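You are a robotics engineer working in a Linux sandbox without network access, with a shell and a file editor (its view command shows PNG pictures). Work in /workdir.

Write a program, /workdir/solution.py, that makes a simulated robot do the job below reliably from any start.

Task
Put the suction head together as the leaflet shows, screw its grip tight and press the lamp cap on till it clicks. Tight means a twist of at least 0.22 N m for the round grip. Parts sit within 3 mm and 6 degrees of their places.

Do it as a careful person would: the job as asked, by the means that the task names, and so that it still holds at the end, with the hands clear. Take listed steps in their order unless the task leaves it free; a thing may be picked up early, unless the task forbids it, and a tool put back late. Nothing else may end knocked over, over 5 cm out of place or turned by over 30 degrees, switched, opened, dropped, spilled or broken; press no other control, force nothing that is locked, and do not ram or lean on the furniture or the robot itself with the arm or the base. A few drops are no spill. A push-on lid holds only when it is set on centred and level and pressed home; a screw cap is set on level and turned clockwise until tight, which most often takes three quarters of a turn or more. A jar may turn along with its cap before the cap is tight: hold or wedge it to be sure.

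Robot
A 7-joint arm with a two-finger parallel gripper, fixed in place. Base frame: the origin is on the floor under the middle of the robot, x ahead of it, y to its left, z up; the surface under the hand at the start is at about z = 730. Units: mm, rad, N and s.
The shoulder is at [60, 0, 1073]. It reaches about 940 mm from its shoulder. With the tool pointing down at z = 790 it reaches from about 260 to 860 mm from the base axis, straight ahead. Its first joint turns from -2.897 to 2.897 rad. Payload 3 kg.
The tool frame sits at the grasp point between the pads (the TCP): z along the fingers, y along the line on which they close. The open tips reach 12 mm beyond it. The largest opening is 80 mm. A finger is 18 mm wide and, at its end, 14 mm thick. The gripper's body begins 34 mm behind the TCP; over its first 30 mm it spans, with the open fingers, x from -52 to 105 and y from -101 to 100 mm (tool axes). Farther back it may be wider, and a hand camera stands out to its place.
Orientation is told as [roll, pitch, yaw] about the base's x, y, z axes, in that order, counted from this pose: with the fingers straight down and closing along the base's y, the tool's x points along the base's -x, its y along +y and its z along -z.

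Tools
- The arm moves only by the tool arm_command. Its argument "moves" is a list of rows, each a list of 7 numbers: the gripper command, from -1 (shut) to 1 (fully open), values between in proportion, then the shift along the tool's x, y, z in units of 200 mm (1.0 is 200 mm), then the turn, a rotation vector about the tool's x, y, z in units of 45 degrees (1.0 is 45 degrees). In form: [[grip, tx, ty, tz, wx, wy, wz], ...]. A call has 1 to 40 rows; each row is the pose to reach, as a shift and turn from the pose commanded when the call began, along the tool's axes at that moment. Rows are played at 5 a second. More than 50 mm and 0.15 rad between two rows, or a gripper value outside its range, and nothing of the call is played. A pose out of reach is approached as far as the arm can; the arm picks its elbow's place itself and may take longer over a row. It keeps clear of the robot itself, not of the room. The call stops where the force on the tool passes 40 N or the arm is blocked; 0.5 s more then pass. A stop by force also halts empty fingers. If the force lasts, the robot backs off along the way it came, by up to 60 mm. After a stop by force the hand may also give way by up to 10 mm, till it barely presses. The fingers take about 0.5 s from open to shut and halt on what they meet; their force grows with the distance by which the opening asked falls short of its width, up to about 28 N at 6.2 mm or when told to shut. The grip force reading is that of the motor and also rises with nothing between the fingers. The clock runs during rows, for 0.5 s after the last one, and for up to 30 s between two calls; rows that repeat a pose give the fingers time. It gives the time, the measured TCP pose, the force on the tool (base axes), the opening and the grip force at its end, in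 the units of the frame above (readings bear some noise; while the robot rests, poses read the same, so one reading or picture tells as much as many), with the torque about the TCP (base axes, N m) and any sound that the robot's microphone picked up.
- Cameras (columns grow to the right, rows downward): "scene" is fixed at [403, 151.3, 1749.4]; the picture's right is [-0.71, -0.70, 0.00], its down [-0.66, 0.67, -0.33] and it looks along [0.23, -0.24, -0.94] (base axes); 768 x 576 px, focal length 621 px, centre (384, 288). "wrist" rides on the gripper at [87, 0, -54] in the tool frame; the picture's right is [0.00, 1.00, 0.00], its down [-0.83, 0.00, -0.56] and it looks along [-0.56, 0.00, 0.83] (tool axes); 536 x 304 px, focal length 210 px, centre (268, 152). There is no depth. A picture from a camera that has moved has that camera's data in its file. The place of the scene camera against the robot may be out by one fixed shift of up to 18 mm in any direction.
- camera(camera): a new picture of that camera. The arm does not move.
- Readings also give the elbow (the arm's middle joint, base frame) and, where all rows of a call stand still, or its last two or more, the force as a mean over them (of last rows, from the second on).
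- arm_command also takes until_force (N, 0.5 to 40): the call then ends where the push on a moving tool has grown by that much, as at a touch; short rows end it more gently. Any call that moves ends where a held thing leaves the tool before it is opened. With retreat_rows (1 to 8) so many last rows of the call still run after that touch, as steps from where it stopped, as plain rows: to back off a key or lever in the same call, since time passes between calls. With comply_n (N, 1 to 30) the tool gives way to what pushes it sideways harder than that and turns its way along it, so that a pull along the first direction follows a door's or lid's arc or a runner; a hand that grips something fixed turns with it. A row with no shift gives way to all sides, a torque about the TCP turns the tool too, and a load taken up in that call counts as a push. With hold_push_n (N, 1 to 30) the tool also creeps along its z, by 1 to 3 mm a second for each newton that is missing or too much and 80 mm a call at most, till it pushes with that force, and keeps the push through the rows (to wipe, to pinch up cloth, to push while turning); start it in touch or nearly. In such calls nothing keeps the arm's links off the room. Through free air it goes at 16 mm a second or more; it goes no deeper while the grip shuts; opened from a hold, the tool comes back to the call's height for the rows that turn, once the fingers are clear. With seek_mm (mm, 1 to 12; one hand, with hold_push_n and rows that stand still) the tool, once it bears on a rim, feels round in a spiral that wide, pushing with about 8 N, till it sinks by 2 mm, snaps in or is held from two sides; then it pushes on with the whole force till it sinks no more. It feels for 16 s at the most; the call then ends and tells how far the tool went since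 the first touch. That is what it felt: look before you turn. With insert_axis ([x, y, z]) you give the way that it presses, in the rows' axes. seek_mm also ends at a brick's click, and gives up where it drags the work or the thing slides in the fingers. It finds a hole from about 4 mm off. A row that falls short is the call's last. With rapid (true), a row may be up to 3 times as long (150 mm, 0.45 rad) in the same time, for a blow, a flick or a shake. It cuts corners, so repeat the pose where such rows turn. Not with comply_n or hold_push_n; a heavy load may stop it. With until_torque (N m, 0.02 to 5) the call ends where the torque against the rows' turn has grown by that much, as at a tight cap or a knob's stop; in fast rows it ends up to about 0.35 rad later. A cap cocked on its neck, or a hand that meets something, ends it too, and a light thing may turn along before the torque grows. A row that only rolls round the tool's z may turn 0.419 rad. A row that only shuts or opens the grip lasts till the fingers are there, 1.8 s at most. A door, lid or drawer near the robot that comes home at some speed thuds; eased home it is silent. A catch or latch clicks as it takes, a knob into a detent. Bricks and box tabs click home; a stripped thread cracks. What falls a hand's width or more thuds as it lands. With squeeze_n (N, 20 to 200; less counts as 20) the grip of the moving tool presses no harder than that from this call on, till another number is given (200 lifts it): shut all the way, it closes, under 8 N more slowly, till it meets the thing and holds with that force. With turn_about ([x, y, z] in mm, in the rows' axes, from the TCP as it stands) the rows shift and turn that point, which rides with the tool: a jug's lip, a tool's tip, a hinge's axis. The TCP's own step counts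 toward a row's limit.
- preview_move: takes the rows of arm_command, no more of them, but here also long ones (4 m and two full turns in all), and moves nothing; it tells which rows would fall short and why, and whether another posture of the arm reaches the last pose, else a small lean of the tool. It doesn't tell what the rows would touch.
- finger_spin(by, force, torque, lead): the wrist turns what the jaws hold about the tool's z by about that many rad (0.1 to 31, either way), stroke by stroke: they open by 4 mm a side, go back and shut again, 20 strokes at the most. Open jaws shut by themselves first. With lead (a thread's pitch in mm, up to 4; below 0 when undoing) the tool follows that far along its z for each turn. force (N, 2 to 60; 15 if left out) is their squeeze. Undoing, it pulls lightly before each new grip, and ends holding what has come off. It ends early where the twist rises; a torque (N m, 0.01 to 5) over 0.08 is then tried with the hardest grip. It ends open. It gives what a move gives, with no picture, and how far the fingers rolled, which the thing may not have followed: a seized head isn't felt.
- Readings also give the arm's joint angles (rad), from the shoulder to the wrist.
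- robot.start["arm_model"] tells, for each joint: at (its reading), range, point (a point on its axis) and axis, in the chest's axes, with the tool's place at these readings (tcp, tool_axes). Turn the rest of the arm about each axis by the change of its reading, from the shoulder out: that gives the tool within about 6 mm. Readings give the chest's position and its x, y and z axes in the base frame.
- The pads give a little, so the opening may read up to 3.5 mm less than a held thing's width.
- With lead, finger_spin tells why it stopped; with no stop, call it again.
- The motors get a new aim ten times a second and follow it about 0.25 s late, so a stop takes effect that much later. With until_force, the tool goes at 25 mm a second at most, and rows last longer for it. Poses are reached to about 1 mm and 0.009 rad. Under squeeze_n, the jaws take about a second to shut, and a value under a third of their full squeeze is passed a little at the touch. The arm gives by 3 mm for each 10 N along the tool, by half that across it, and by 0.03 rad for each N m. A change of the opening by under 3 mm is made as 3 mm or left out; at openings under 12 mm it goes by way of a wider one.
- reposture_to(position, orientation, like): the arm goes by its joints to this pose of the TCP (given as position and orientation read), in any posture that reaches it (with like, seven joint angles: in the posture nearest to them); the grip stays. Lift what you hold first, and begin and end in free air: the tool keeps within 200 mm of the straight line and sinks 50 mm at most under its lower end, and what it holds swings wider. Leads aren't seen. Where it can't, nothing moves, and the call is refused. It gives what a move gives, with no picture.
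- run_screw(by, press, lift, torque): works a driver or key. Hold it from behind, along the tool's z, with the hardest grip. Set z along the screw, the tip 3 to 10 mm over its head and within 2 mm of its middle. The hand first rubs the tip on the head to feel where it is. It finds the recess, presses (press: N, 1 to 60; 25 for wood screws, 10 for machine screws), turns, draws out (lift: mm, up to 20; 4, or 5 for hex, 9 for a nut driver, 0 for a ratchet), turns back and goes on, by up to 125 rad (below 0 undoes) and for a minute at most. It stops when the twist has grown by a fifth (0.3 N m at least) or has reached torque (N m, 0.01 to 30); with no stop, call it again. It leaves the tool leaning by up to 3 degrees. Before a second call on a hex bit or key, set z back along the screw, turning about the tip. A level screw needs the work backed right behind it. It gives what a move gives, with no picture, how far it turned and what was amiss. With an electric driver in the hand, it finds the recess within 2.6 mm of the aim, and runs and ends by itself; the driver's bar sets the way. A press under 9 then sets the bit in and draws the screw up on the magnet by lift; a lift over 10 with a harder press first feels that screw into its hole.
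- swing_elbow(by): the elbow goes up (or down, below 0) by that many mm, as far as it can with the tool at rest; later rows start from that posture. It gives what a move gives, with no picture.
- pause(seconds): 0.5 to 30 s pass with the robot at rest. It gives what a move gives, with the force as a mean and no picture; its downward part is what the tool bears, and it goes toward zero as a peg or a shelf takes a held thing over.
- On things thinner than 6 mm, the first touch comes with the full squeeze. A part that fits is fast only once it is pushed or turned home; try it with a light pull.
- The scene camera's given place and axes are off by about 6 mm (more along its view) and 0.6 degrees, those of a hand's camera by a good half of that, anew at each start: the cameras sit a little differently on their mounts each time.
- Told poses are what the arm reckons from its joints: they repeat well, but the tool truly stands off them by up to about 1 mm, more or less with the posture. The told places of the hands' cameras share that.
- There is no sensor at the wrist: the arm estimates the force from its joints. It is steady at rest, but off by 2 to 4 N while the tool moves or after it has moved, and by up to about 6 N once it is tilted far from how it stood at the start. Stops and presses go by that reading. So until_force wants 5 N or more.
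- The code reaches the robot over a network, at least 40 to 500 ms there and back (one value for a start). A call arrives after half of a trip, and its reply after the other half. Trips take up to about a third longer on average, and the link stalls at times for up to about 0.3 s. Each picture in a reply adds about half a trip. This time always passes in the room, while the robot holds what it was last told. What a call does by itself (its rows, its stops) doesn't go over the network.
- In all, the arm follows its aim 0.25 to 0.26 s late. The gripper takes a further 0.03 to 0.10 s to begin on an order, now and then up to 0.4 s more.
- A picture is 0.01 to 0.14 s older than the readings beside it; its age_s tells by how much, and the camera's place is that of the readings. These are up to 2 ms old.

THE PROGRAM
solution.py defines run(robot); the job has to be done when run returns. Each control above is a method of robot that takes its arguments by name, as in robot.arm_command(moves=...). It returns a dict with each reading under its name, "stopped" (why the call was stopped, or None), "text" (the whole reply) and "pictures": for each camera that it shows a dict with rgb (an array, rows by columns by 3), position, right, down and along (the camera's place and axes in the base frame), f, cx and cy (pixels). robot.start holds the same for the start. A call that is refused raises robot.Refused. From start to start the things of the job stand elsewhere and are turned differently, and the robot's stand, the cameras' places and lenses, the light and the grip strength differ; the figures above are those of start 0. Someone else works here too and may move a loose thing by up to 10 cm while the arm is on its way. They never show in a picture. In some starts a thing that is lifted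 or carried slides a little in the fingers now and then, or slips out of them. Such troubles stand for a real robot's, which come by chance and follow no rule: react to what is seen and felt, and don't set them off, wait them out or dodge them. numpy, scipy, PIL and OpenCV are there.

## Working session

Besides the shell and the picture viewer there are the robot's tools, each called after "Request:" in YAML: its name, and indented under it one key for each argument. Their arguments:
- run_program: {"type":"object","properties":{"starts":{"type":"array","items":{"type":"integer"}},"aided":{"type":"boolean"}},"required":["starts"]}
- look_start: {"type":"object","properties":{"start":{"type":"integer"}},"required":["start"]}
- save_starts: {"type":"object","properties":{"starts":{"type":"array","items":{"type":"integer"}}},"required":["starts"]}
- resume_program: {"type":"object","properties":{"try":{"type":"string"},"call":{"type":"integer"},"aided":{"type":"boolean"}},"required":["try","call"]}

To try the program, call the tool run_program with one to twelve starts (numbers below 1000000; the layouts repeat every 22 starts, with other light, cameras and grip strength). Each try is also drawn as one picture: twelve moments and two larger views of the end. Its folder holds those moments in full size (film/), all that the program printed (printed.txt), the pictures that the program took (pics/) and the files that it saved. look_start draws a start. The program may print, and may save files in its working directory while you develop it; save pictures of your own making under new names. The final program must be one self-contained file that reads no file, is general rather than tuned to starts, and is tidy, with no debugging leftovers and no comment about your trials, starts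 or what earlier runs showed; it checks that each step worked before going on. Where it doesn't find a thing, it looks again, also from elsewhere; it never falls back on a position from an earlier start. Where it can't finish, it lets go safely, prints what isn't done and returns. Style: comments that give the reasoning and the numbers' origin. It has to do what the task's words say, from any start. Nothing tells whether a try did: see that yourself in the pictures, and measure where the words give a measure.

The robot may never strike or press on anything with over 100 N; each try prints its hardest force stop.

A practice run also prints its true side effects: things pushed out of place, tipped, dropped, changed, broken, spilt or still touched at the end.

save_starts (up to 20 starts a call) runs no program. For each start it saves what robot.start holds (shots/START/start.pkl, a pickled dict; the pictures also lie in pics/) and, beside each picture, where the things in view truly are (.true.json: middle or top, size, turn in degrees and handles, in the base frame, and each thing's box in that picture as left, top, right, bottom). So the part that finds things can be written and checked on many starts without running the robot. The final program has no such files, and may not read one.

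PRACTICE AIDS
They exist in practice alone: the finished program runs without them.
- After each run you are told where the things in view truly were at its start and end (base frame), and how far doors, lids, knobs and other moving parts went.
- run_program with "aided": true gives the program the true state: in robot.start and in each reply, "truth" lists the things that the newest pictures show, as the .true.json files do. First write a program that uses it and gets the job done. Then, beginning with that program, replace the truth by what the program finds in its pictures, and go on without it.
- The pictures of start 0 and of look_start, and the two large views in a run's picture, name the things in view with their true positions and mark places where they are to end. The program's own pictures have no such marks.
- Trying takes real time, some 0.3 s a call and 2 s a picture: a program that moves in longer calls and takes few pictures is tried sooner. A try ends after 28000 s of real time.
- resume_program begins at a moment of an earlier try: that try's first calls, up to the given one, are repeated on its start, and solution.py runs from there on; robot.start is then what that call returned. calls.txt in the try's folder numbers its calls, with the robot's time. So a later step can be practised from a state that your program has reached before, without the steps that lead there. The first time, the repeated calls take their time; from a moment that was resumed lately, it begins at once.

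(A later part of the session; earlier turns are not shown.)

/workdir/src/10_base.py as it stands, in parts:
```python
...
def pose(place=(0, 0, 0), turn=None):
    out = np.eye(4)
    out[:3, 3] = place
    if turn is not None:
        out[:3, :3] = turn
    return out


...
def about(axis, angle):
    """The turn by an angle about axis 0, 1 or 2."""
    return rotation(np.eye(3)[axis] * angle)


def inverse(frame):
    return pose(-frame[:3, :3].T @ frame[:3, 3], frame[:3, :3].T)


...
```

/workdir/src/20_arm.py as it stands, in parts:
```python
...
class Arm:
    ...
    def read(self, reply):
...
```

```bash
cd /workdir; cat src/10_base.py src/20_arm.py
```

```text
"""Puts the suction head together, screws its grip tight and presses its lamp cap on.

The scene camera only finds the board. All else is measured with the hand camera: a part is found
by its colours, and a model of it is then fitted to the edges in two close pictures. For each step
of the leaflet the hand takes the part (and stands it up first if it lies), measures it in the jaws,
lines it up over its seat, lowers it by feel, lets go and measures where it sits. After a slip or
any other trouble the hand is emptied, the head is inspected and the part is looked for anew.
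"""

import collections
import contextlib
import functools
import heapq
import itertools

import cv2
import numpy as np
from scipy.spatial import cKDTree
from scipy.spatial.transform import Rotation


# ----------------------------------------------------------------------------------------------
# Poses are 4 x 4 matrices in the base frame; lengths are in mm.
# ----------------------------------------------------------------------------------------------

UP = np.array([0.0, 0.0, 1.0])
FINGERS_DOWN = np.diag([-1.0, 1.0, -1.0])      # the tool's axes at orientation [0, 0, 0]
SHOULDER = np.array([60.0, 0.0, 1073.0])
UPPER_ARM, FOREARM = 327.0, 393.0               # from joint to joint, in the arm's model
RANDOM = np.random.default_rng(0)
rad = np.radians
norm = np.linalg.norm


def pose(place=(0, 0, 0), turn=None):
    out = np.eye(4)
    out[:3, 3] = place
    if turn is not None:
        out[:3, :3] = turn
    return out


def rotation(vector):
    return Rotation.from_rotvec(vector).as_matrix()


def rotvec(matrix):
    return Rotation.from_matrix(matrix[..., :3, :3]).as_rotvec()


def about(axis, angle):
    """The turn by an angle about axis 0, 1 or 2."""
    return rotation(np.eye(3)[axis] * angle)


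def inverse(frame):
    return pose(-frame[:3, :3].T @ frame[:3, 3], frame[:3, :3].T)


def apply(frame, points):
    return np.asarray(points, float) @ frame[:3, :3].T + frame[:3, 3]


def shifted(frame, by):
    return pose(frame[:3, 3] + by, frame[:3, :3])


def at_height(frame, z):
    return pose([*frame[:2, 3], z], frame[:3, :3])


def unit(vectors):
    return vectors / np.maximum(norm(vectors, axis=-1, keepdims=True), 1e-9)


def cross(a, b):
    """For single vectors this is many times faster than numpy's."""
    return np.array([a[1] * b[2] - a[2] * b[1], a[2] * b[0] - a[0] * b[2], a[0] * b[1] - a[1] * b[0]])


def angle_between(a, b):
    return float(np.arccos(np.clip(unit(a) @ unit(b), -1, 1)))


def swing(a, b):
    """The shortest turn that takes direction a to direction b, as a rotation vector."""
    axis = cross(a, b)
    if norm(axis) < 1e-6 and np.dot(a, b) < 0:
        axis = np.cross(a, np.eye(3)[np.argmin(np.abs(a))])
    return unit(axis) * angle_between(a, b)


def heading(frame):
    return float(np.arctan2(frame[1, 0], frame[0, 0]))


def lean(frame):
    return angle_between(frame[:3, 2], UP)


def level(frame):
    """The same pose with its z axis swung upright."""
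    return pose(frame[:3, 3], rotation(swing(frame[:3, 2], UP)) @ frame[:3, :3])


def wrap(angle):
    return (angle + np.pi) % (2 * np.pi) - np.pi


def tool_turn(yaw, tilt=0.0):
    """Fingers down, turned by yaw; a positive tilt raises the camera's side of the hand."""
    return about(2, yaw) @ FINGERS_DOWN @ about(1, tilt)


def azimuth(place):
    return float(np.arctan2(place[1], place[0] - SHOULDER[0]))


def outward(tool):
    return unit((tool[:3, 3] - SHOULDER) * [1, 1, 0])


def split_turn(tool, last_joint=rad(-45)):
    """A tool's turn as (swing from straight down, yaw).

    The yaw is counted round the one that this angle of the last joint gives, by default the middle
    of its range: blending two such yaws never winds past a stop.
    """
    tip = swing(-UP, tool[:3, 2])
    flat = rotation(-tip) @ tool[:3, :3] @ FINGERS_DOWN
    middle = azimuth(tool[:3, 3]) - last_joint
    return tip, middle + wrap(heading(flat) - middle)


def corner_angle(a, b, opposite):
    """The angle between two sides of a triangle."""
    return np.arccos(np.clip((a * a + b * b - opposite * opposite) / (2 * a * b), -1, 1))


def wrist_pose(tool):
    """The wrist's centre with the elbow straight up: x runs along the forearm, z along the hinge.

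    From the arm's model: the forearm's axis dips 12 degrees more than its span, and the wrist's
    centre lies 207 mm behind the TCP and 88 mm off the tool's axis.
    """
    z, flange = tool[:3, 2], tool[:3, 3] - 207 * tool[:3, 2] - SHOULDER
    along = flange
    for _ in range(4):                          # which way that 88 mm points depends on the forearm
        wrist = flange - 88 * unit(along - (along @ z) * z)
        slope = np.arcsin(wrist[2] / norm(wrist)) - corner_angle(FOREARM, norm(wrist), UPPER_ARM) - rad(12)
        along = np.cos(slope) * unit(wrist * [1, 1, 0]) + np.sin(slope) * UP
    hinge = unit(cross(along, z))
    return pose(wrist + SHOULDER, np.array([along, cross(hinge, along), hinge]).T)


def posture(tool):
    """The joints' angles for a pose, with the elbow straight up.

    The upper arm's axis lies 0.255 rad off its span, and the arm is straight with joint 4 at 0.467.
    """
    def turn(a, b, axis):
        return np.arctan2(cross(a, b) @ axis, a @ b)

    along, _, hinge, centre = wrist_pose(tool)[:3].T
    span, z = centre - SHOULDER, tool[:3, 2]
    shoulder = angle_between(span, UP) - corner_angle(UPPER_ARM, norm(span), FOREARM) - 0.255
    elbow = np.pi + 0.467 - corner_angle(UPPER_ARM, FOREARM, norm(span))
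    roll = turn(unit(cross(UP, span)), hinge, along)
    twist = wrap(turn(hinge, tool[:3, 1], z) + rad(45)) - rad(45)
    return np.array([azimuth(centre), shoulder, 0, elbow, roll, angle_between(along, z), twist])


def strain(tool):
    """How near a pose is to the arm's limits; over 1, it is not tried.

    The elbow has to stay bent, and the last joint ends 164 degrees from its middle. Where the
    tool comes in line with the forearm, the joints on either side of the hinge whirl round.
    """
    elbow, roll, bend, twist = posture(tool)[3:]
    return max((2.2 - elbow) / 1.5, abs(roll) / rad(100), (rad(50) - bend) / rad(38),
               abs(twist + rad(45)) / rad(158))


def hub(towards, height):
    """The pose with the fingers down and the upper arm upright: its elbow is 82 mm out and 316 up."""
    radius = 82 + np.sqrt(FOREARM ** 2 - (SHOULDER[2] + 316 - height - 207) ** 2) + 88
    return at_height(pose(SHOULDER + radius * about(2, towards)[:, 0], tool_turn(towards + rad(45))), height)


def climb(tool, height):
    """The way up to a height: straight, but for drawing in where the arm would be stretched out."""
    least, stops = min(posture(tool)[3], 0.9), [tool]
    for z in np.linspace(tool[2, 3], max(height, tool[2, 3]), 5)[1:]:
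        stop = at_height(stops[-1], z)
        while posture(stop)[3] < least:
            stop = shifted(stop, -2 * outward(stop))
        stops.append(stop)
    return stops[1:] if norm((stops[-1] - tool)[:2]) > 1 else stops[-1:]


def within_reach(tool):
    return strain(tool) < 1


# ----------------------------------------------------------------------------------------------
# The arm
# ----------------------------------------------------------------------------------------------

class Trouble(Exception):
    """A step did not work out; the text says what was seen or felt."""


class Arm:
    """Moves to absolute poses, by rows that count from the pose last commanded."""

    ROW_MM, ROW_RAD = 46.0, 0.135               # a little under a row's limits of 50 mm, 0.15 rad
    FULL = 80.0                                 # the largest opening
    ASTRAY = 'the arm fell short'

    def __init__(self, robot):
        self.robot = robot
        self.sounds = ''                        # all that was heard since this was last cleared
        self.read(robot.start)
        self.aim, self.opening = self.pose.copy(), self.FULL

    def read(self, reply):
        self.reply = reply
        turn = Rotation.from_euler('xyz', reply['orientation']).as_matrix() @ FINGERS_DOWN
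        self.pose = pose(reply['position'], turn)
        self.width, self.joints = reply['grip_width'], reply['joint angles']
        self.torque = reply['ft_torque'][2]     # about the vertical
        self.sounds += ''.join(line for line in reply['text'].splitlines() if line.startswith('heard'))
        dbg('   heard', reply.get('heard')) if 'heard' in reply['text'] else None
        dbg('   STOP', dbg_text(reply)[:250], self.pose[:3, 3], reply['force']) if reply['stopped'] and 'asked' not in reply['stopped'] and 'mean' not in reply['text'] else None
        return reply

    def path(self, start, goals, step):
        """Poses one row apart through all goals; each corner is repeated so it is not cut."""
        out, (tip1, yaw1) = [], split_turn(start, self.joints[6])
        for goal in goals:
            (tip0, yaw0), (tip1, yaw1) = (tip1, yaw1), split_turn(goal)
            if abs(azimuth(goal[:3, 3]) - azimuth(start[:3, 3])) < 0.1 and abs(wrap(yaw1 - yaw0)) < 0.3:
                yaw1 = yaw0 + wrap(yaw1 - yaw0)             # on the way up or down, the wrist is not unwound
            shift = goal[:3, 3] - start[:3, 3]
            count = int(np.ceil(max(norm(shift) / step, 1e-6,
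                                    np.hypot(norm(tip1 - tip0), yaw1 - yaw0) / self.ROW_RAD)))
            for k in np.arange(1, count + 1) / count:
                turn = rotation(tip0 + k * (tip1 - tip0)) @ tool_turn(yaw0 + k * (yaw1 - yaw0))
                out.append(pose(start[:3, 3] + k * shift, turn))
            out.append(goal)
            start = goal
        return out

    def rows(self, poses):
        """The poses in a call's units: shifts of 200 mm and turns of 45 degrees from the aim."""
        grip, turn, out = 2 * np.clip(self.opening, 0, self.FULL) / self.FULL - 1, np.zeros(3), []
        for step in inverse(self.aim) @ np.array(poses):
            short = rotvec(step)                # past half a turn, the long way round carries on
            turn = min(short, short - 2 * np.pi * unit(short), key=lambda way: norm(way - turn))
            out.append([float(v) for v in (grip, *step[:3, 3] / 200, *turn / rad(45))])
        return out

    def play(self, poses, **options):
        """Plays the poses; returns why the arm stopped short, or None."""
        while poses:
            # A call has 40 rows at most, and a rotation vector is unambiguous under half a turn.
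            turned = [norm(rotvec(inverse(self.aim) @ p)) > 2.8 for p in poses[:40]]
            count = turned.index(True) if any(turned) else len(turned)
            reply = self.read(self.robot.arm_command(moves=self.rows(poses[:count]), **options))
            start, self.aim, poses = self.aim, poses[count - 1], poses[count:]
            miss = inverse(self.aim) @ self.pose
            if "lies on the row's line" in reply['text']:   # so it does after a stop at a touch
                line = unit((self.aim - start)[:3, 3])
                self.aim = shifted(self.aim, line * (line @ (self.pose - self.aim)[:3, 3]))
                return reply['stopped']
            short = norm(miss[:3, 3]) > 5 or norm(rotvec(miss)) > 0.04      # five times the usual miss
            if reply['stopped'] or short or 'commanded pose is now' in reply['text']:
                self.aim = self.pose.copy()     # the robot then counts from where it stands
                return reply['stopped'] or self.ASTRAY
        return None

    def move(self, *goals, step=ROW_MM, **options):
        return self.play(self.path(self.aim, goals, step), **options)

    def go(self, *goals, step=ROW_MM):
        """A move through free air, which has to arrive."""
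        stopped = self.move(*goals, step=step)
        if stopped == self.ASTRAY and norm((goals[-1] - self.pose)[:3, 3]) < 15:
            stopped = self.move(goals[-1], step=step)       # after a push, the aim was not quite known
        if stopped:
            raise Trouble(stopped)

    def reaches(self, *goals):
        """Asks the robot whether it can get through these poses from where it stands."""
        poses = self.path(self.aim, goals, step=150)
        stride = len(poses) // 20 + 1
        reply = self.robot.preview_move(moves=self.rows(poses[::-stride][::-1]))
        dbg('   preview', reply['text'][:200]) if reply.get('would fall short') else None
        return not reply.get('would fall short')

    def arrive(self, goal):
        """Moves there as exactly as the motors can: their aim goes in steps of 0.8 mm and 0.009 rad."""
        for _ in range(4):
            self.go(goal)
            miss = inverse(goal) @ self.pose
            if np.abs(miss[:3, 3]).max() < 0.45 and np.abs(rotvec(miss)).max() < 0.0065:
                break
            # Part of the miss is that rounding, so only part of it is put down to the aim.
            self.aim = goal @ pose(0.65 * miss[:3, 3], rotation(0.65 * rotvec(miss)))

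    def slide(self, by, **options):
        return self.move(shifted(self.aim, by), **options)

    def sink(self, depth):
        """Goes down till something is met; returns how much of the depth is left.

        The force reading drifts by up to 6 N in motion, so a touch counts when it is felt twice.
        """
        end, left = self.aim[2, 3] - depth, np.inf
        while True:
            stopped = self.move(at_height(self.aim, end), until_force=7)
            before, left = left, self.pose[2, 3] - end
            if not stopped or left < 4 or left > before - 1.5:
                return left

    def seek(self, push):
        """Feels round for the way in, as far as the pictures may err, then presses with that force."""
        down = [float(v) for v in -self.aim[2, :3]]
        self.play([self.aim] * 3, hold_push_n=push, seek_mm=3, insert_axis=down)
        self.aim = self.pose.copy()

    def spin(self, **options):
        """Turns what the jaws hold, stroke by stroke; returns why that stopped, or None."""
        stopped = self.read(self.robot.finger_spin(**options))['stopped']
        self.aim, self.opening = self.pose.copy(), self.width
        return stopped

    def raise_elbow(self):
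        """From the hub, brings the elbow straight up, in steps that keep the tool near its place.

        With the upper arm upright, the first and third joints can be turned against each other
        without a sweep. The arm only tells these postures apart a little farther out.
        """
        upright = posture(self.pose) + self.joints[2] * np.array([-1, 0, 1, 0, 0, 0, 0])
        count = int(abs(self.joints[1]) / 0.35 + 1.7)       # about 0.35 rad of the shoulder a step
        steps = [(self.pose, like) for like in np.linspace(self.joints, upright, count)]
        outer = shifted(self.pose, 90 * outward(self.pose))
        for tool, like in steps[1:] + [(outer, posture(outer))]:
            self.read(self.robot.reposture_to(position=tool[:3, 3].tolist(), like=like.tolist(),
                                              orientation=self.reply['orientation']))
            dbg('   reposture', self.joints)
            self.aim = self.pose.copy()

    def set_jaws(self, opening, **options):
        self.opening = opening
        return self.play([self.aim] * 2, **options)

    def picture(self, camera):
        self.read(self.robot.pause(seconds=0.5))        # after a move the tool creeps on by up to 1 mm
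        return self.robot.camera(camera=camera)['pictures'][camera]
```

```bash
cd /workdir; cat > /tmp/t.py <<'E'
exec(open('/workdir/dev/load.py').read())
C=pose([400,0,738],about(2,0.3))
for n in range(36):
    f=C@pose([0.1,0,0],about(2,0.001))
    C=f@inverse(C)@C
    if n>24: print(n,np.linalg.det(C[:3,:3]))
E
python3 /tmp/t.py; for r in runs/027_*; do echo $r $(grep -n "  chassis\|shoved" $r/log.txt | awk '{n++} /chassis/ && $NF<0.4 && !d {print "first bad at call",n; d=1}'); done; cat src/70_shop.py
```

```text
25 0.9993108869983054
26 0.9979340852978601
27 0.9938150510869189
28 0.9815596774434104
29 0.9456928982695749
30 0.8457663128704418
31 0.6049941137337361
32 0.22143866150105854
33 0.01085826266058256
34 1.2802094509846754e-06
35 2.098181661948756e-18
runs/027_start101 first bad at call 31
runs/027_start102 first bad at call 31
runs/027_start88 first bad at call 31
runs/027_start89 first bad at call 31
runs/027_start90 first bad at call 32
runs/027_start91
runs/027_start92 first bad at call 32
runs/027_start94 first bad at call 32
runs/027_start95 first bad at call 33
runs/027_start96
runs/027_start97 first bad at call 32
runs/027_start98


# ----------------------------------------------------------------------------------------------
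# Keeping track of the things on the bench, and moving the hand over them
# ----------------------------------------------------------------------------------------------

def without(things, *but):
    return [thing for thing in things if not any(thing is other for other in but)]


class Station:
    def __init__(self, robot):
        self.arm = Arm(robot)
        self.mount, self.gain = CAMERA, 1.0     # the hand camera's true pose, and its colour cast
        self.bench = self.chassis = None
        self.loose, self.built = [], {}         # parts on the bench; parts in place, by their step
        self.done = []                          # the steps whose parts were seen to be in place
        self.held = None                        # the part in the jaws, posed in the tool frame
        self.last_left = np.zeros(3)            # where a part was last set down or lost

    # What is where

    def things(self, *but):
        every = [*self.bench.leaflet, *self.bench.fixtures, self.chassis, *self.built.values(), *self.loose]
        return without(every, *but)

    def room(self, *but):
        return Room(self.bench, self.things(*but))

    def carried(self, tool=None):
        """The held part in the base frame, as a list of one or none."""
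        tool = self.arm.pose if tool is None else tool
        return [self.held.at(tool @ self.held.frame)] if self.held else []

    def missing(self):
        have = [thing.kind for thing in [*self.loose, *self.built.values(), *self.carried()]]
        return [kind for kind, (count, _) in KIT.items() for _ in range(count - have.count(kind))]

    # Moving

    def free_height(self, tool, ceiling=None):
        """The TCP's height at which the hand and its load pass 14 mm over all but the leaflet."""
        ceiling = ceiling or max(thing.top for thing in self.things(*self.bench.leaflet))
        lowest = min(thing.bottom for thing in [Thing(hand(80), tool), *self.carried(tool)])
        return tool[2, 3] + ceiling + 14 - lowest

    def route(self, goal):
        """Straight up, across and straight down; by way of the chassis if the leaflet is between."""
        start = self.arm.aim
        if norm((goal - start)[:2]) < 0.5:
            return [goal]
        height = max(self.free_height(tool) for tool in [start, *self.arm.path(start, [goal], 200)])
        up, down, between = climb(start, height), climb(goal, height)[::-1], []
        if self.bench.leaflet:
            room = Room(self.bench, self.bench.leaflet)
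            if min(room.gap(tool, 80) for tool in self.arm.path(up[-1], down[:1], 40)) < 8:
                middle = self.bench.frame[:3, 3] * [1, 1, 0] + height * UP
                between = [pose(middle, tool[:3, :3]) for tool in (start, goal)]
        return up + between + down + [goal]

    def travel(self, goal):
        self.arm.go(*self.route(goal))

    def can_travel(self, *goals):
        return self.arm.reaches(*self.route(goals[0]), *goals[1:])

    def unwind(self, allowed=0.6):
        """Brings the elbow up: it drifts aside from move to move, and the wrist then runs out of range."""
        if abs(self.arm.joints[2]) > allowed:
            dbg('  unwind', self.arm.joints)
            tool = hub(azimuth(self.arm.aim[:3, 3]), 1000)
            self.travel(hub(azimuth(tool[:3, 3]), max(self.free_height(tool) + 50, 1000)))
            with contextlib.suppress(self.arm.robot.Refused):
                self.arm.raise_elbow()

    # Looking

    def view(self):
        """A new picture. The place told with it is some mm off, so it is reckoned from the tool's."""
        picture = self.arm.picture('wrist')
        dbg_record(picture)
        jaws = Thing(fingers(max(self.arm.width, 0)), self.arm.pose)
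        return View(picture, self.arm.pose @ self.mount, jaws, self.gain)

    def look_at(self, point, distance, yaw, tilt=0.0, part=None):
        """A picture of a point from about that side, or from the nearest side that shows it."""
        others, room = self.things(part), self.room()
        spots = apply(part.frame, part.shape.corners) if part else point[None]
        # For a close look the hand may come down between known things, but not to where a loose
        # part could have been moved meanwhile.
        heights = [SHAPES[step.kind].high[2] for step in STEPS if step not in self.built]
        ceilings = [None] + [BOARD_Z + max(heights, default=0)] * bool(part)
        options = []
        for turn, tip, ceiling in itertools.product(range(-150, 151, 25), (15, 0, -15, -30), ceilings):
            axes = tool_turn(yaw + rad(turn), tilt + rad(tip))
            tool, gaze = pose(point - axes @ (EYE + distance * GAZE), axes), axes @ GAZE
            back = max(self.free_height(tool, ceiling) - tool[2, 3], 0) / -gaze[2]
            tool = shifted(tool, -back * gaze)
            if within_reach(tool):
                blocked = hidden(apply(tool, EYE), spots, others).mean() if part else 0
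                cost = abs(turn) / 40 + abs(tip) / 12 + back / 60 * bool(part) + 8 * blocked
                options.append((cost, tool))
        for _, tool in sorted(options, key=lambda option: option[0])[:50]:
            if room.gap(tool, 80) > 12 and self.can_travel(tool):
                self.travel(tool)
                return self.view()
        raise Trouble('there is no place in reach from which to look')

    def set_up(self):
        """Finds the board, then the chassis and the hand camera's errors, then the parts."""
        picture = self.arm.robot.start['pictures']['scene']
        for side in (1, -1, 0):                 # if the arm hides the board, it steps aside
            frame = find_board(picture)
            if frame is not None:
                break
            self.arm.go(pose([300, 300 * side, 1050], tool_turn(side * 0.9)))
            picture = self.arm.picture('scene')
        else:
            raise Trouble('the board is not to be seen')
        yaw = heading(frame) + np.pi / 2
        for attempt in range(3):
            self.bench, self.chassis = Bench(frame), Thing(SHAPES['chassis'], frame, 'chassis')
            self.arm.set_jaws(Arm.FULL)
            # Three sides tell the camera's shift, which turns with the hand, from the chassis's.
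            # Views aimed past the chassis tell the camera's roll from the chassis's turn.
            looks = (((0, DECK), 310, 0, 20), ((0, DECK), 215, 0, 30), ((0, DECK), 220, -75, 0),
                     ((0, DECK), 220, 75, 0), ((110, 0), 310, 0, 15), ((-160, 0), 310, 0, 15))
            views = [self.look_at(apply(frame, [0, *aim]), away + 20 * attempt, yaw + rad(turn), rad(tilt))
                     for aim, away, turn, tilt in looks]
            balance = white_balance(views[0].image)
            self.gain = self.gain * balance
            for view in views:
                view.image *= balance
            self.mount = calibrate(self.chassis, views)
            dbg('mount', inverse(CAMERA) @ self.mount, 'chassis', self.chassis, np.degrees(heading(self.chassis.frame)), [agreement(self.chassis, [view], []) for view in views])
            if min(agreement(self.chassis, [view], []) for view in views) > 0.5:
                self.bench = Bench(self.chassis.frame)
                return self.survey(views[:4])
        raise Trouble('the chassis is not to be seen')

    def survey(self, views=()):
        """Looks over the whole board, then from other places as long as a part is missing."""
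        self.arm.set_jaws(Arm.FULL)
        views, yaw = list(views), heading(self.bench.frame) + np.pi / 2
        for tour in TOURS:
            views += [self.look_at(apply(self.bench.frame, [u, v, 0]), 310, yaw + rad(turn), rad(15))
                      for u, v, turn in tour]
            if not self.bench.leaflet:
                self.bench.add_leaflet(views)
            self.review(views, aloft=tour is not TOURS[0])
            if not self.missing():
                break
            self.unwind()

    def review(self, views, wanted=None, aloft=False):
        """Checks the loose parts that the views show well; finds anew those that are not there.

        The wanted part is always found anew. With aloft, a part that does not fit well as resting
        on the bench is also looked for on other things. Returns the parts that were found.
        """
        gone = [wanted] if wanted else []
        least = 0.5 if self.missing() else 0.35             # a poor fit may be the missing part
        for part in without(self.loose, wanted):
            others = self.things(part)
            clear = [view for view in views if view.shows_well(part, others)]
            if clear:
                seen = fit_edges(part, clear, others, (2, 2, 0.3, 0, 0, 2), wide=4)
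                if agreement(seen, clear, others) < least:
                    dbg('  gone', part, agreement(seen, clear, others))
                    gone.append(part)
        self.loose = without(self.loose, *gone)
        evidence, found = Evidence(views, self.things()), []
        for kind in self.missing():
            hints = [part.frame for part in gone if part.kind == kind]
            hints += [self.bench.frame @ pose(slot) for slot in PANEL_SLOTS if kind == 'panel']
            part, share = find(kind, evidence, self.bench, hints)
            if aloft and share < 0.6:
                raised, better = find(kind, evidence, self.bench, hints, aloft)
                part = raised if better > share + 0.1 else part
            if part:
                evidence.explain(part)
                found.append(part)
        self.loose += found
        dbg_views('review', views if len(views) < 4 else [], found, self.things())
        return found

    def urgency(self, part):
        """First a part that has got onto the chassis, then one just set down, then upright ones."""
        on_chassis = self.chassis.distance(at_height(pose(part.middle), BOARD_Z)[:3, 3]) < 5
        return (not on_chassis, norm(part.middle - self.last_left) > 40, round(lean(part.frame)),
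                norm(part.middle - self.chassis.middle))

    def locate(self, kind, tried, near=None):
        """A loose part of a kind, from two close pictures; each try looks from new sides."""
        self.arm.set_jaws(Arm.FULL)
        for attempt in range(tried, tried + 5):
            self.unwind()
            if kind in self.missing():
                self.survey()
            parts = [part for part in self.loose if part.kind == kind]
            if not parts:
                break
            part = min(parts, key=self.urgency if near is None else lambda part: norm(part.middle - near))
            yaw, turns, tilt = azimuth(part.middle) + rad(40) * attempt, (-35, 45), 0
            if abs(part.frame[2, 2]) < 0.7:     # only its ends tell which way round it lies
                yaw = np.arctan2(part.frame[1, 2], part.frame[0, 2]) - rad(15) * (attempt % 3)
                turns, tilt = (20, 190), -15
            views = [self.look_at(part.middle, 150 + part.shape.reach * 0.7, yaw + rad(turn), rad(tilt), part)
                     for turn in turns]
            for seen in self.review(views, part, aloft=True):
                # Farther from where the camera was aimed, it is not seen well enough to be gripped.
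                if seen.kind == kind and norm(seen.middle - part.middle) < 25:
                    return seen
        raise Trouble(f'no {kind} is to be found')

    def check_chassis(self, *views):
        """The jig is loose on the board, so it is measured again and what it bears goes with it.

        Most of the chassis's edges run lengthwise and its sockets repeat, so a shove is judged by
        the whole head, from several first guesses. A few edges can be made to fit anywhere: the
        post alone has up to 100 points, a fair view of the head has over 250.
        """
        fitted = [self.built[step] for step in self.done]
        head = Thing(Group(self.chassis, *fitted), self.chassis.frame)
        rest = self.things(self.chassis, *fitted) + self.carried()
        if len(edge_support(head, views, rest)) < 150:
            return
        score = functools.partial(agreement, views=views, others=rest)
        firsts = [head.at(head.frame @ pose([x, 0, 0])) for x in (0, -14, 14)]
        shoved = max((fit_edges(first, views, rest, (7, 7, 0.4, 0, 0, 2), wide=16) for first in firsts),
                     key=score)
        if score(shoved) > max(score(head) + 0.1, 0.5):
            dbg('  shoved', inverse(head.frame) @ shoved.frame, score(head), score(shoved))
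            self.move_head(shoved.frame)
        seen = fit_edges(self.chassis, views, rest + fitted, (0.7, 0.7, 0.4, 0, 0, 0.3))
        dbg('  chassis', inverse(self.bench.frame) @ seen.frame, agreement(seen, views, rest + fitted))
        if agreement(seen, views, rest + fitted) > 0.35:
            self.move_head(seen.frame)

    def move_head(self, frame):
        change = frame @ inverse(self.chassis.frame)
        for thing in [self.chassis, *self.built.values()]:
            thing.frame = change @ thing.frame
```

```bash
cd /workdir; cat src/80_job.py
```

```text
# ----------------------------------------------------------------------------------------------
# Taking parts up and setting them down
# ----------------------------------------------------------------------------------------------

class Handler(Station):
    def __init__(self, robot):
        super().__init__(robot)
        self.landmarks = None                   # of the held part, from the last picture
        self.blocked = []                       # places where setting a part down has just failed

    def take(self, part, grasp, opening, least):
        """Grips the part and lifts it. False if a last look shows that it has been moved meanwhile."""
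        tool, others = part.frame @ grasp.in_part, self.things(part)
        self.arm.opening = opening
        self.travel(self.above(part, tool))
        view = self.view()
        tipped = angle_between(part.frame[:3, 2], self.bench.resting(part).frame[:3, 2]) > rad(4)
        seen = fit_edges(part, [view], others, (1, 1, 0.3, tipped, tipped, 0.7), wide=4)
        dbg('  before grip', seen.middle - part.middle, agreement(seen, [view], others))
        dbg_views('above', [view], [seen], others)
        if agreement(seen, [view], others) < least or norm(seen.middle - part.middle) > 3:
            return False
        part.frame = seen.frame
        tool = part.frame @ grasp.in_part
        self.arm.arrive(at_height(tool, self.arm.aim[2, 3]))
        if self.arm.sink(self.arm.pose[2, 3] - tool[2, 3]) > 2:
            raise Trouble(f'the hand touched something on its way down to the {part.kind}')
        self.arm.set_jaws(0)
        # The pads give, so the opening reads up to 3.5 mm less than the part's width.
        dbg('  width', self.arm.width, grasp.width, self.arm.reply['grasp_force'], self.arm.reply['force'])
        if not -4.5 < self.arm.width - grasp.width < 2:
            raise Trouble(f'the jaws closed to {self.arm.width:.0f} mm on the {part.kind}')
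        self.loose = without(self.loose, part)
        self.held, self.landmarks = part.at(inverse(self.arm.pose) @ part.frame), None
        self.square_up(grasp.in_part)
        self.measure_held(self.view())
        dbg_drop(self, 'lift')
        self.rise()
        self.measure_held(self.view())
        return True

    @staticmethod
    def above(part, tool):
        """The pose straight over a grasp at which the finger tips are 10 mm above the part."""
        return shifted(tool, (part.top + 10 - Thing(fingers(40), tool).bottom) * UP)

    def rise(self):
        self.arm.go(*climb(self.arm.aim, self.free_height(self.arm.aim)), step=25)

    def square_up(self, in_part):
        """Flat pads centre a part between them and turn its faces or its axis square to them."""
        askew = swing((self.held.frame @ in_part)[:3, 1], np.array([0, 1, 0]))
        frame = nudged(self.held.frame, np.r_[0, 0, 0, askew], np.zeros(3))
        self.held.frame = shifted(frame, [0, -(frame @ in_part)[1, 3], 0])

    def measure_held(self, view):
        """Finds the part in the jaws, where it may have slid or swivelled about the pads.

        One picture tells little about depth. So a slide is looked for only when the landmarks have
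        moved, and it is believed only if it fits the edges clearly better and the colours no worse.
        """
        tool, part, others = self.arm.pose, self.carried()[0], self.things()
        if self.arm.width < 4:
            raise Trouble(f'the {part.kind} has slipped out of the jaws')
        if len(edge_support(part, [view], others)) < 20:    # something stands before the camera
            return
        if not (self.landmarks and self.landmarks.persist(view)):
            rims = part.shape.round
            fit = functools.partial(fit_edges, views=[view], others=others,
                                    axes=tool[:3, :3], pivot=tool[:3, 3])
            same = fit(part, slack=(0.25, 0.05, 0.05, 0.02, 0.1, 0.02))
            slid = max((fit(fit(part, slack=(2, 0, 5, 0, swivel, 0), wide=18, rims=rims),
                            slack=(0.5, 0, 1, 0, 1.5, 0), rims=rims) for swivel in (1, 4, 10)),
                       key=lambda thing: agreement(thing, [view], others, rims))
            before, after = (agreement(thing, [view], others, rims) for thing in (same, slid))
            colours, pixels = Evidence([view], []).score(part.shape, np.array([same.frame, slid.frame]))
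            margin = 0.07 if self.landmarks else 0.25       # a part just gripped has hardly moved
            moved = after > before + margin and colours[1] > colours[0] - 0.05 * pixels[0]
            dbg('  held', dbg_change(part, same, tool), before, 'slid', dbg_change(part, slid, tool), after, (colours[1] - colours[0]) / pixels[0], 'SLID' * int(moved))
            part = slid if moved else same
            dbg_views('held', [view], [part], others)
            if agreement(part, [view], others) < (0.4 if moved else 0.25):
                raise Trouble(f'the {part.kind} does not sit in the jaws as it should')
            self.held.frame = inverse(tool) @ part.frame
        self.landmarks = Landmarks(view, part)

    def let_go(self):
        """Opens and rises clear of the part."""
        part, self.held = self.carried()[0], None
        self.last_left = part.middle
        self.arm.set_jaws(self.arm.width + RELEASE + 1)
        self.arm.slide(max(part.top + 12 - Thing(fingers(40), self.arm.pose).bottom, 0) * UP, step=15)

    def resting_places(self, shunned):
        """Yields clear poses of the tool that leave the held part on the board, the best first."""
        room = self.room()
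        spots = [spot for spot in free_spots(room, shunned)
                 if all(norm(spot - other) > 120 for other in self.blocked)]
        for _, _, tilt in rest_tilts(self.held)[:8]:
            for spot in spots:
                tools = []
                for yaw in rad(np.arange(0, 360, 30)):
                    tool = pose(turn=tool_turn(yaw, tilt))
                    part = self.carried(tool)[0]
                    tools.append(shifted(tool, spot - [*part.middle[:2], part.bottom]))
                for tool in sorted(filter(within_reach, tools), key=awkwardness):
                    if (self.carried(tool)[0].distance(room.points).min() > 15
                            and room.gap(shifted(tool, 2 * UP), self.arm.width + RELEASE) > 8):
                        yield tool

    def put_down(self, useful=lambda part: True, shunned=()):
        """Leaves the held part on the board, upright if that can be, and where it is of use."""
        tools = list(itertools.islice(filter(self.can_travel, self.resting_places(shunned)), 10))
        if not tools:
            raise Trouble(f'there is no place to set the {self.held.kind} down')
        tool = next((t for t in tools if useful(self.bench.resting(self.carried(t)[0]))), tools[0])
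        dbg(' put down', self.carried(tool)[0], 'yaw', np.degrees(split_turn(tool)[1]), 'tilt', np.degrees(norm(split_turn(tool)[0])))
        self.blocked.append(self.carried(tool)[0].middle)
        self.travel(shifted(tool, 25 * UP))
        left = self.arm.sink(29)
        dbg('  touched down', left)
        # It should touch with 4 mm left. If it touches early everywhere, it has slid in the jaws.
        if left > 12 and len(self.blocked) < 3:
            raise Trouble(f'something is in the way of setting the {self.held.kind} down')
        self.blocked = []
        self.loose.append(self.bench.resting(self.carried()[0]))
        self.let_go()

    def drag(self, part):
        """Presses the shut tips on a part that they cannot get round, and draws it into the open."""
        for start, end in itertools.islice(drags(part, self.room(part)), 10):
            if self.can_travel(self.above(part, start), start, end):
                dbg(' drag', part, (end - start)[:3, 3], 'yaw', np.degrees(split_turn(start)[1]), 'tilt', np.degrees(norm(split_turn(start)[0])))
                self.travel(self.above(part, start))
                self.arm.set_jaws(0)
                if self.arm.sink(self.arm.pose[2, 3] - start[2, 3] + 4) < 8:
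                    self.arm.slide((end - start)[:3, 3], step=5, hold_push_n=8)
                    dbg('  dragged', (self.arm.pose - start)[:3, 3], self.arm.reply['force'])
                    part.frame = shifted(part.frame, (self.arm.pose - start)[:3, 3] * [1, 1, 0])
                self.last_left = part.middle
                return self.rise()
        raise Trouble(f'the {part.kind} cannot be reached')

    def empty_hand(self):
        """Gets the hand clear and empty after some trouble."""
        self.arm.set_jaws(self.arm.opening)     # for a fresh reading
        if self.held and self.arm.width < 4:
            self.last_left, self.held = self.carried()[0].middle, None
        if not self.held:
            self.arm.set_jaws(self.arm.width + RELEASE)
        self.rise()
        self.unwind(0.4)
        if self.held:
            self.put_down()


# ----------------------------------------------------------------------------------------------
# The job
# ----------------------------------------------------------------------------------------------

HOVER = 17.0        # a part comes in this high over its seat, in case it has slid down in the jaws
PLAY = 2.8          # the task allows 3 mm and 6 degrees; a little is kept for the pictures' error
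SKEW = rad(5)


class Assembler(Handler):
    def __init__(self, robot):
        super().__init__(robot)
        self.tried = []                         # the tool's poses for the grasps made in this step

    def seat(self, step):
        """Where the step's part belongs: in the chassis, or on the axis of the part that takes it."""
        place = self.chassis.frame @ pose([step.x, 0, step.home])
        for other, host in self.built.items():
            if other.kind == step.host:
                spot = apply(host.frame, [step.x - other.x, 0, step.mouth - other.home])
                place[:2, 3] = spot[:2]
        return place

    # Getting a part into the jaws the right way up

    def seatings(self, step, in_part, width, room):
        """Clear ways to seat a part, as (cost, tool, short): let go that far short, it slides home."""
        # A steep hand is hard to guide, and a part held off its middle swivels when it is pressed home.
        # The mount is so low beside the post that the hand may have to stay a little higher.
        if angle_between(in_part[:3, 2], -UP) < rad(27) and norm(in_part[:2, 3]) < 15:
            for short in (0, 2, 4) if step.kind == 'mount' else (0,):
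                ways = set_downs(step.kind, shifted(self.seat(step), short * UP), in_part, width, room)
                if ways:
                    return [(cost + short, tool, short) for cost, tool in ways]
        return []

    def choose_grasps(self, step, part, most_turns=2, movable=()):
        """Yields (grasp, opening): first those to fit the part from, then those to set it down anew.

        Movable things may be in the way, at a cost; a panel costs most, as it is hard to stand up.
        """
        room, known = self.room(part, *movable), {}

        def onward(grasp):
            tool, held = part.frame @ grasp.in_part, part.at(inverse(grasp.in_part))
            key = (grasp.width, *np.round(held.frame[:3, 2 * part.shape.round:], 1).flat)
            if key not in known:
                ways = self.seatings(step, grasp.in_part, grasp.width, room) if step.kind == part.kind else []
                known[key] = min([cost for cost, _, _ in ways] or
                                 [20 + 20 * turns + cost for turns, cost, _ in rest_tilts(held)
                                  if turns <= most_turns], default=None)
            if known[key] is None:
                return None
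            # A grasp that has led to trouble is not the first choice again.
            changes = [inverse(other) @ tool for other in self.tried]
            repeats = sum(norm(change[:3, 3]) < 25 and norm(rotvec(change)) < rad(20) for change in changes)
            return known[key] + 2 * repeats + sum(60 + 20 * (thing.kind == 'panel')
                                                  for thing in in_the_way(tool, grasp.width, movable))

        return best_grasps(part, room, onward)

    def gets_on(self, step, part):
        """Whether a part that is left like this is upright, or can be brought nearer to that."""
        turns = turns_to_go(part.shape, part.frame[2, :3])
        return turns == 0 or any(self.choose_grasps(step, part, turns - 1))

    def first_in_reach(self, part, choices):
        """The first choice that the robot says it can get to, of up to 25 attitudes of the hand."""
        refused = []
        for grasp, opening in choices:
            tool = part.frame @ grasp.in_part
            if all(norm(rotvec(inverse(other) @ tool)) > rad(6) for other in refused):
                if self.can_travel(self.above(part, tool), tool):
                    return grasp, opening
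                refused.append(tool)
            if len(refused) == 25:
                break
        return None, None

    def pick(self, step, part, waiting=()):
        """Takes the part up. If no grasp is clear, makes room for one and returns False."""
        self.unwind()
        grasp, opening = self.first_in_reach(part, self.choose_grasps(step, part))
        if grasp:
            dbg_grasp(self, part, grasp, opening)
            least = 0.35 if self.tried else 0.45            # on a first doubt, better look again
            self.tried.append(part.frame @ grasp.in_part)
            return self.take(part, grasp, opening, least)
        movable = [other for other in without(self.loose, part, *waiting)
                   if norm(other.middle - part.middle) < ELBOW_ROOM]
        grasp, _ = self.first_in_reach(part, self.choose_grasps(step, part, movable=movable))
        blockers = in_the_way(part.frame @ grasp.in_part, grasp.width, movable) if grasp else []
        dbg(' blockers', part, *blockers)
        if blockers:
            blocker = self.locate(blockers[0].kind, len(self.tried), blockers[0].middle)
            if self.pick(step, blocker, [*waiting, part]):
                self.put_down(shunned=[*waiting, part])
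        else:
            self.drag(part)
        return False

    def fetch(self, step):
        """Takes up a part for the step; returns the tool's pose for seating it and how far short."""
        for _ in range(10):
            if self.held or self.pick(step, self.locate(step.kind, len(self.tried))):
                self.unwind(1.0)
                ways = self.seatings(step, inverse(self.held.frame), self.arm.width, self.room())
                for _, tool, short in ways[:6]:
                    if self.can_travel(shifted(tool, (step.mouth - step.home) * UP), tool):
                        dbg(' seating yaw', np.degrees(split_turn(tool)[1]), 'short', short, 'gap', self.room().gap(tool, self.arm.width + RELEASE))
                        return tool, short
                self.put_down(functools.partial(self.gets_on, step))
        raise Trouble(f'the {step.kind} cannot be got into the jaws the right way up')

    # Putting it in its seat

    def line_up(self, step, in_seat):
        """Brings the held part upright to just over its seat, by pictures that show them both."""
        def over(height):
            place = shifted(self.seat(step) @ in_seat, (step.mouth - step.home + height) * UP)
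            return place @ inverse(self.held.frame)

        self.travel(over(HOVER))
        dbg_drop(self, 'hover')
        for _ in range(4):
            view = self.view()
            self.measure_held(view)
            self.check_chassis(view)
            dbg_views('hover', [view], [self.chassis, *self.built.values(), *self.carried()], self.things() + self.carried())
            miss = norm((self.carried(over(5))[0].frame - self.carried()[0].frame)[:3, 3])
            self.arm.arrive(over(5))
            if miss < 1.5:
                break

    def height_left(self, step):
        return self.carried()[0].frame[2, 3] - self.seat(step)[2, 3]

    def caught_end(self, step):
        """Dips the cover between the panels; returns the end (1 or -1) that lands on one, else 0.

        That is not felt: so far from the pads, a light touch swivels the cover in the jaws.
        """
        self.arm.sink(self.height_left(step) - (step.mouth - step.home) + 10)
        self.measure_held(self.view())
        slope = self.carried()[0].frame[2, 0]
        dbg('  dipped', self.height_left(step), np.degrees(slope))
        return np.sign(slope) * (abs(slope) > rad(1.3))     # the fit itself scatters by under a degree

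    def lower(self, step, short):
        """Lowers the part, feeling for the way in if it lands on the rim. True once it is in."""
        def home():
            dbg('  lowered', 'left', self.height_left(step), 'off', (inverse(self.seat(step)) @ self.carried()[0].frame)[:2, 3], self.arm.reply['force'], 'SEEK' * ('mean' in self.arm.reply['text']))
            if step.kind == 'cap':
                return 'snap' in self.arm.sounds or 'click' in self.arm.sounds
            return self.height_left(step) < short + 2.5 + THREAD * (step.kind == 'grip')

        self.arm.sounds = ''
        self.arm.sink(self.height_left(step) - short + 3 * (not short))     # 3 mm more, for the arm's give
        if home():
            return True
        self.arm.seek(18 if step.kind == 'cap' else 9)      # N: only the cap is a push fit
        return home()

    def insert(self, step):
        """Fetches the step's part and puts it in, with three goes at its seat."""
        tool, short = self.fetch(step)
        in_seat = pose(turn=(inverse(self.seat(step)) @ tool @ self.held.frame)[:3, :3])
        for _ in range(3):
            self.line_up(step, in_seat)
            end = self.caught_end(step) if step.kind == 'cover' else 0
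            if not end and self.lower(step, short):
                self.built[step] = self.carried()[0]
                return self.let_go()
            in_seat[0, 3] -= 1.5 * end          # the cover has 1.9 mm to spare at each end
            back = step.mouth - step.home + HOVER - self.height_left(step)
            self.arm.go(shifted(self.arm.aim, back * UP), step=10)
        raise Trouble(f'the {step.kind} does not go in')

    def is_seated(self, step, proud=0.0):
        """Measures a part that was let go, and may stand that much proud, from three sides at most."""
        views = [self.view()]
        for turn in (70, -70, None):
            self.check_chassis(views[-1])
            part, seat = self.built[step], self.seat(step)[:3, 3]
            others = self.things(part)
            seen = part.at(pose(seat + proud * UP, level(part.frame)[:3, :3]))
            seen = fit_edges(seen, views, others, (0.7, 0.7, 3, 1, 1, 0.5), wide=8)
            off = seen.frame[:3, 3] - seat
            dbg('  seated', off, np.degrees(lean(seen.frame)), agreement(seen, views, others))
            dbg_views('seated', views[-1:], [seen], others)
            off[2] -= np.clip(off[2], 0, proud)
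            if norm(off) < PLAY and lean(seen.frame) < SKEW and agreement(seen, views, others) > 0.45:
                self.built[step] = seen
                return True
            if turn:
                self.arm.opening = Arm.FULL
                views.append(self.look_at(seen.middle, 180, azimuth(seat) + rad(turn), part=part))
        return False

    def withstands(self, torque):
        """Whether the grip stands that twist; the arm itself gives by 0.03 rad for each N m."""
        unloaded = self.arm.torque
        for _ in range(2):                      # the second call gives the squeeze time to build up
            self.arm.set_jaws(0)
        dbg('   shut', self.arm.torque - unloaded)
        for _ in range(8 if self.arm.width > 30 else 0):    # less than that, and the jaws have missed it
            self.arm.move(self.arm.aim @ pose(turn=about(2, 0.01)))
            dbg('   twist', self.arm.torque - unloaded)
            if self.arm.torque - unloaded > torque:
                return True
        return False

    def screw_down(self, step):
        """Turns the grip till it is tight, about the post as seen anew: the jig may creep meanwhile."""
        for _ in range(6):
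            axis = at_height(self.seat(step), self.built[step].frame[2, 3])[:3, 3]
            # The pads take the top of the ribs, with the last joint in the middle of its range.
            tool = pose(axis + 44 * UP, tool_turn(azimuth(axis) + rad(45)))
            self.arm.opening = 50
            self.travel(self.above(self.built[step], tool))
            self.arm.arrive(tool)
            # The torque is only an estimate from the joints, so both figures have a margin.
            stopped = self.arm.spin(by=31, force=20, torque=1.6 * TIGHT, lead=PITCH)
            dbg('  spin', dbg_text(self.arm.reply), self.arm.reply['ft_torque'], 'sunk', tool[2, 3] - self.arm.pose[2, 3])
            tight = stopped and self.withstands(1.3 * TIGHT)
            self.arm.set_jaws(50)
            self.arm.go(self.above(self.built[step], self.arm.aim), step=15)
            if not self.is_seated(step, THREAD * (not tight)):
                raise Trouble('the grip is not down on the cover')
            if tight:
                return
        raise Trouble('the grip does not get tight')

    def do(self, step):
        if step not in self.built:
            self.insert(step)
        if not self.is_seated(step, THREAD * (step.kind == 'grip')):
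            self.loose.append(self.built.pop(step))
            raise Trouble(f'the {step.kind} is not in its place')
        if step.kind == 'grip':
            self.screw_down(step)
        self.done.append(step)
        self.tried = []

    # The whole of it

    def inspect(self):
        """Looks at the head from two sides. Parts that should show and don't have to be fitted anew."""
        self.arm.set_jaws(Arm.FULL)
        middle, yaw = apply(self.chassis.frame, 50 * UP), heading(self.chassis.frame) + np.pi / 2
        views = [self.look_at(middle, 250, yaw + rad(turn), rad(15)) for turn in (-40, 40)]
        self.check_chassis(*views)
        kinds = [step.kind for step in self.done]
        for step in [step for step in self.done if SHUT_IN_BY.get(step.kind) not in kinds]:
            others = self.things(self.built[step])
            seen = fit_edges(self.built[step], views, others, (0.7, 0.7, 0.7, 0.5, 0.5, 0.3))
            support = edge_support(seen, views, others)
            dbg('  inspect', step.kind, len(support), support.sum() / (len(support) + 1e-6))
            if len(support) > 60 and support.mean() < 0.3 and not self.is_seated(step):
                self.done.remove(step)
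                del self.built[step]

    def todo(self):
        return [step for step in STEPS if step not in self.done]

    def assemble(self):
        """Works through the steps. After trouble it tidies up and goes on, ten times a step at most."""
        troubles, shaken = collections.Counter(), False
        while self.todo():
            step = self.todo()[0]
            dbg('STEP', step.kind, step.x, 'shaken' * shaken)
            dbg_snapshot(self)
            try:
                if shaken:
                    shaken = False
                    self.empty_hand()
                    self.inspect()
                    continue
                self.do(step)
                if not self.todo():
                    self.inspect()
            except (Trouble, self.arm.robot.Refused) as trouble:
                dbg('TROUBLE', step.kind, str(trouble)[:70])
                troubles[step] += 1
                shaken = True
                if troubles[step] > 9:
                    raise

    def stand_down(self):
        """Leaves nothing in the jaws, and the hand clear of the work."""
        try:
            self.empty_hand()
        except (Trouble, self.arm.robot.Refused):
            if self.held:                       # no good place: set it down on whatever is under it
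                self.arm.sink(self.carried()[0].bottom - TABLE_Z)
                self.let_go()
        self.arm.move(at_height(self.arm.aim, max(self.arm.aim[2, 3], 950)))    # 7 cm over the grip


def run(robot):
    job = Assembler(robot)
    dbg_start(job)
    try:
        job.set_up()
        job.assemble()
    except (Trouble, robot.Refused) as trouble:
        print(f'Stopped: {trouble}. Not done:', ', '.join(step.kind for step in job.todo()))
    if job.bench:
        job.stand_down()
```

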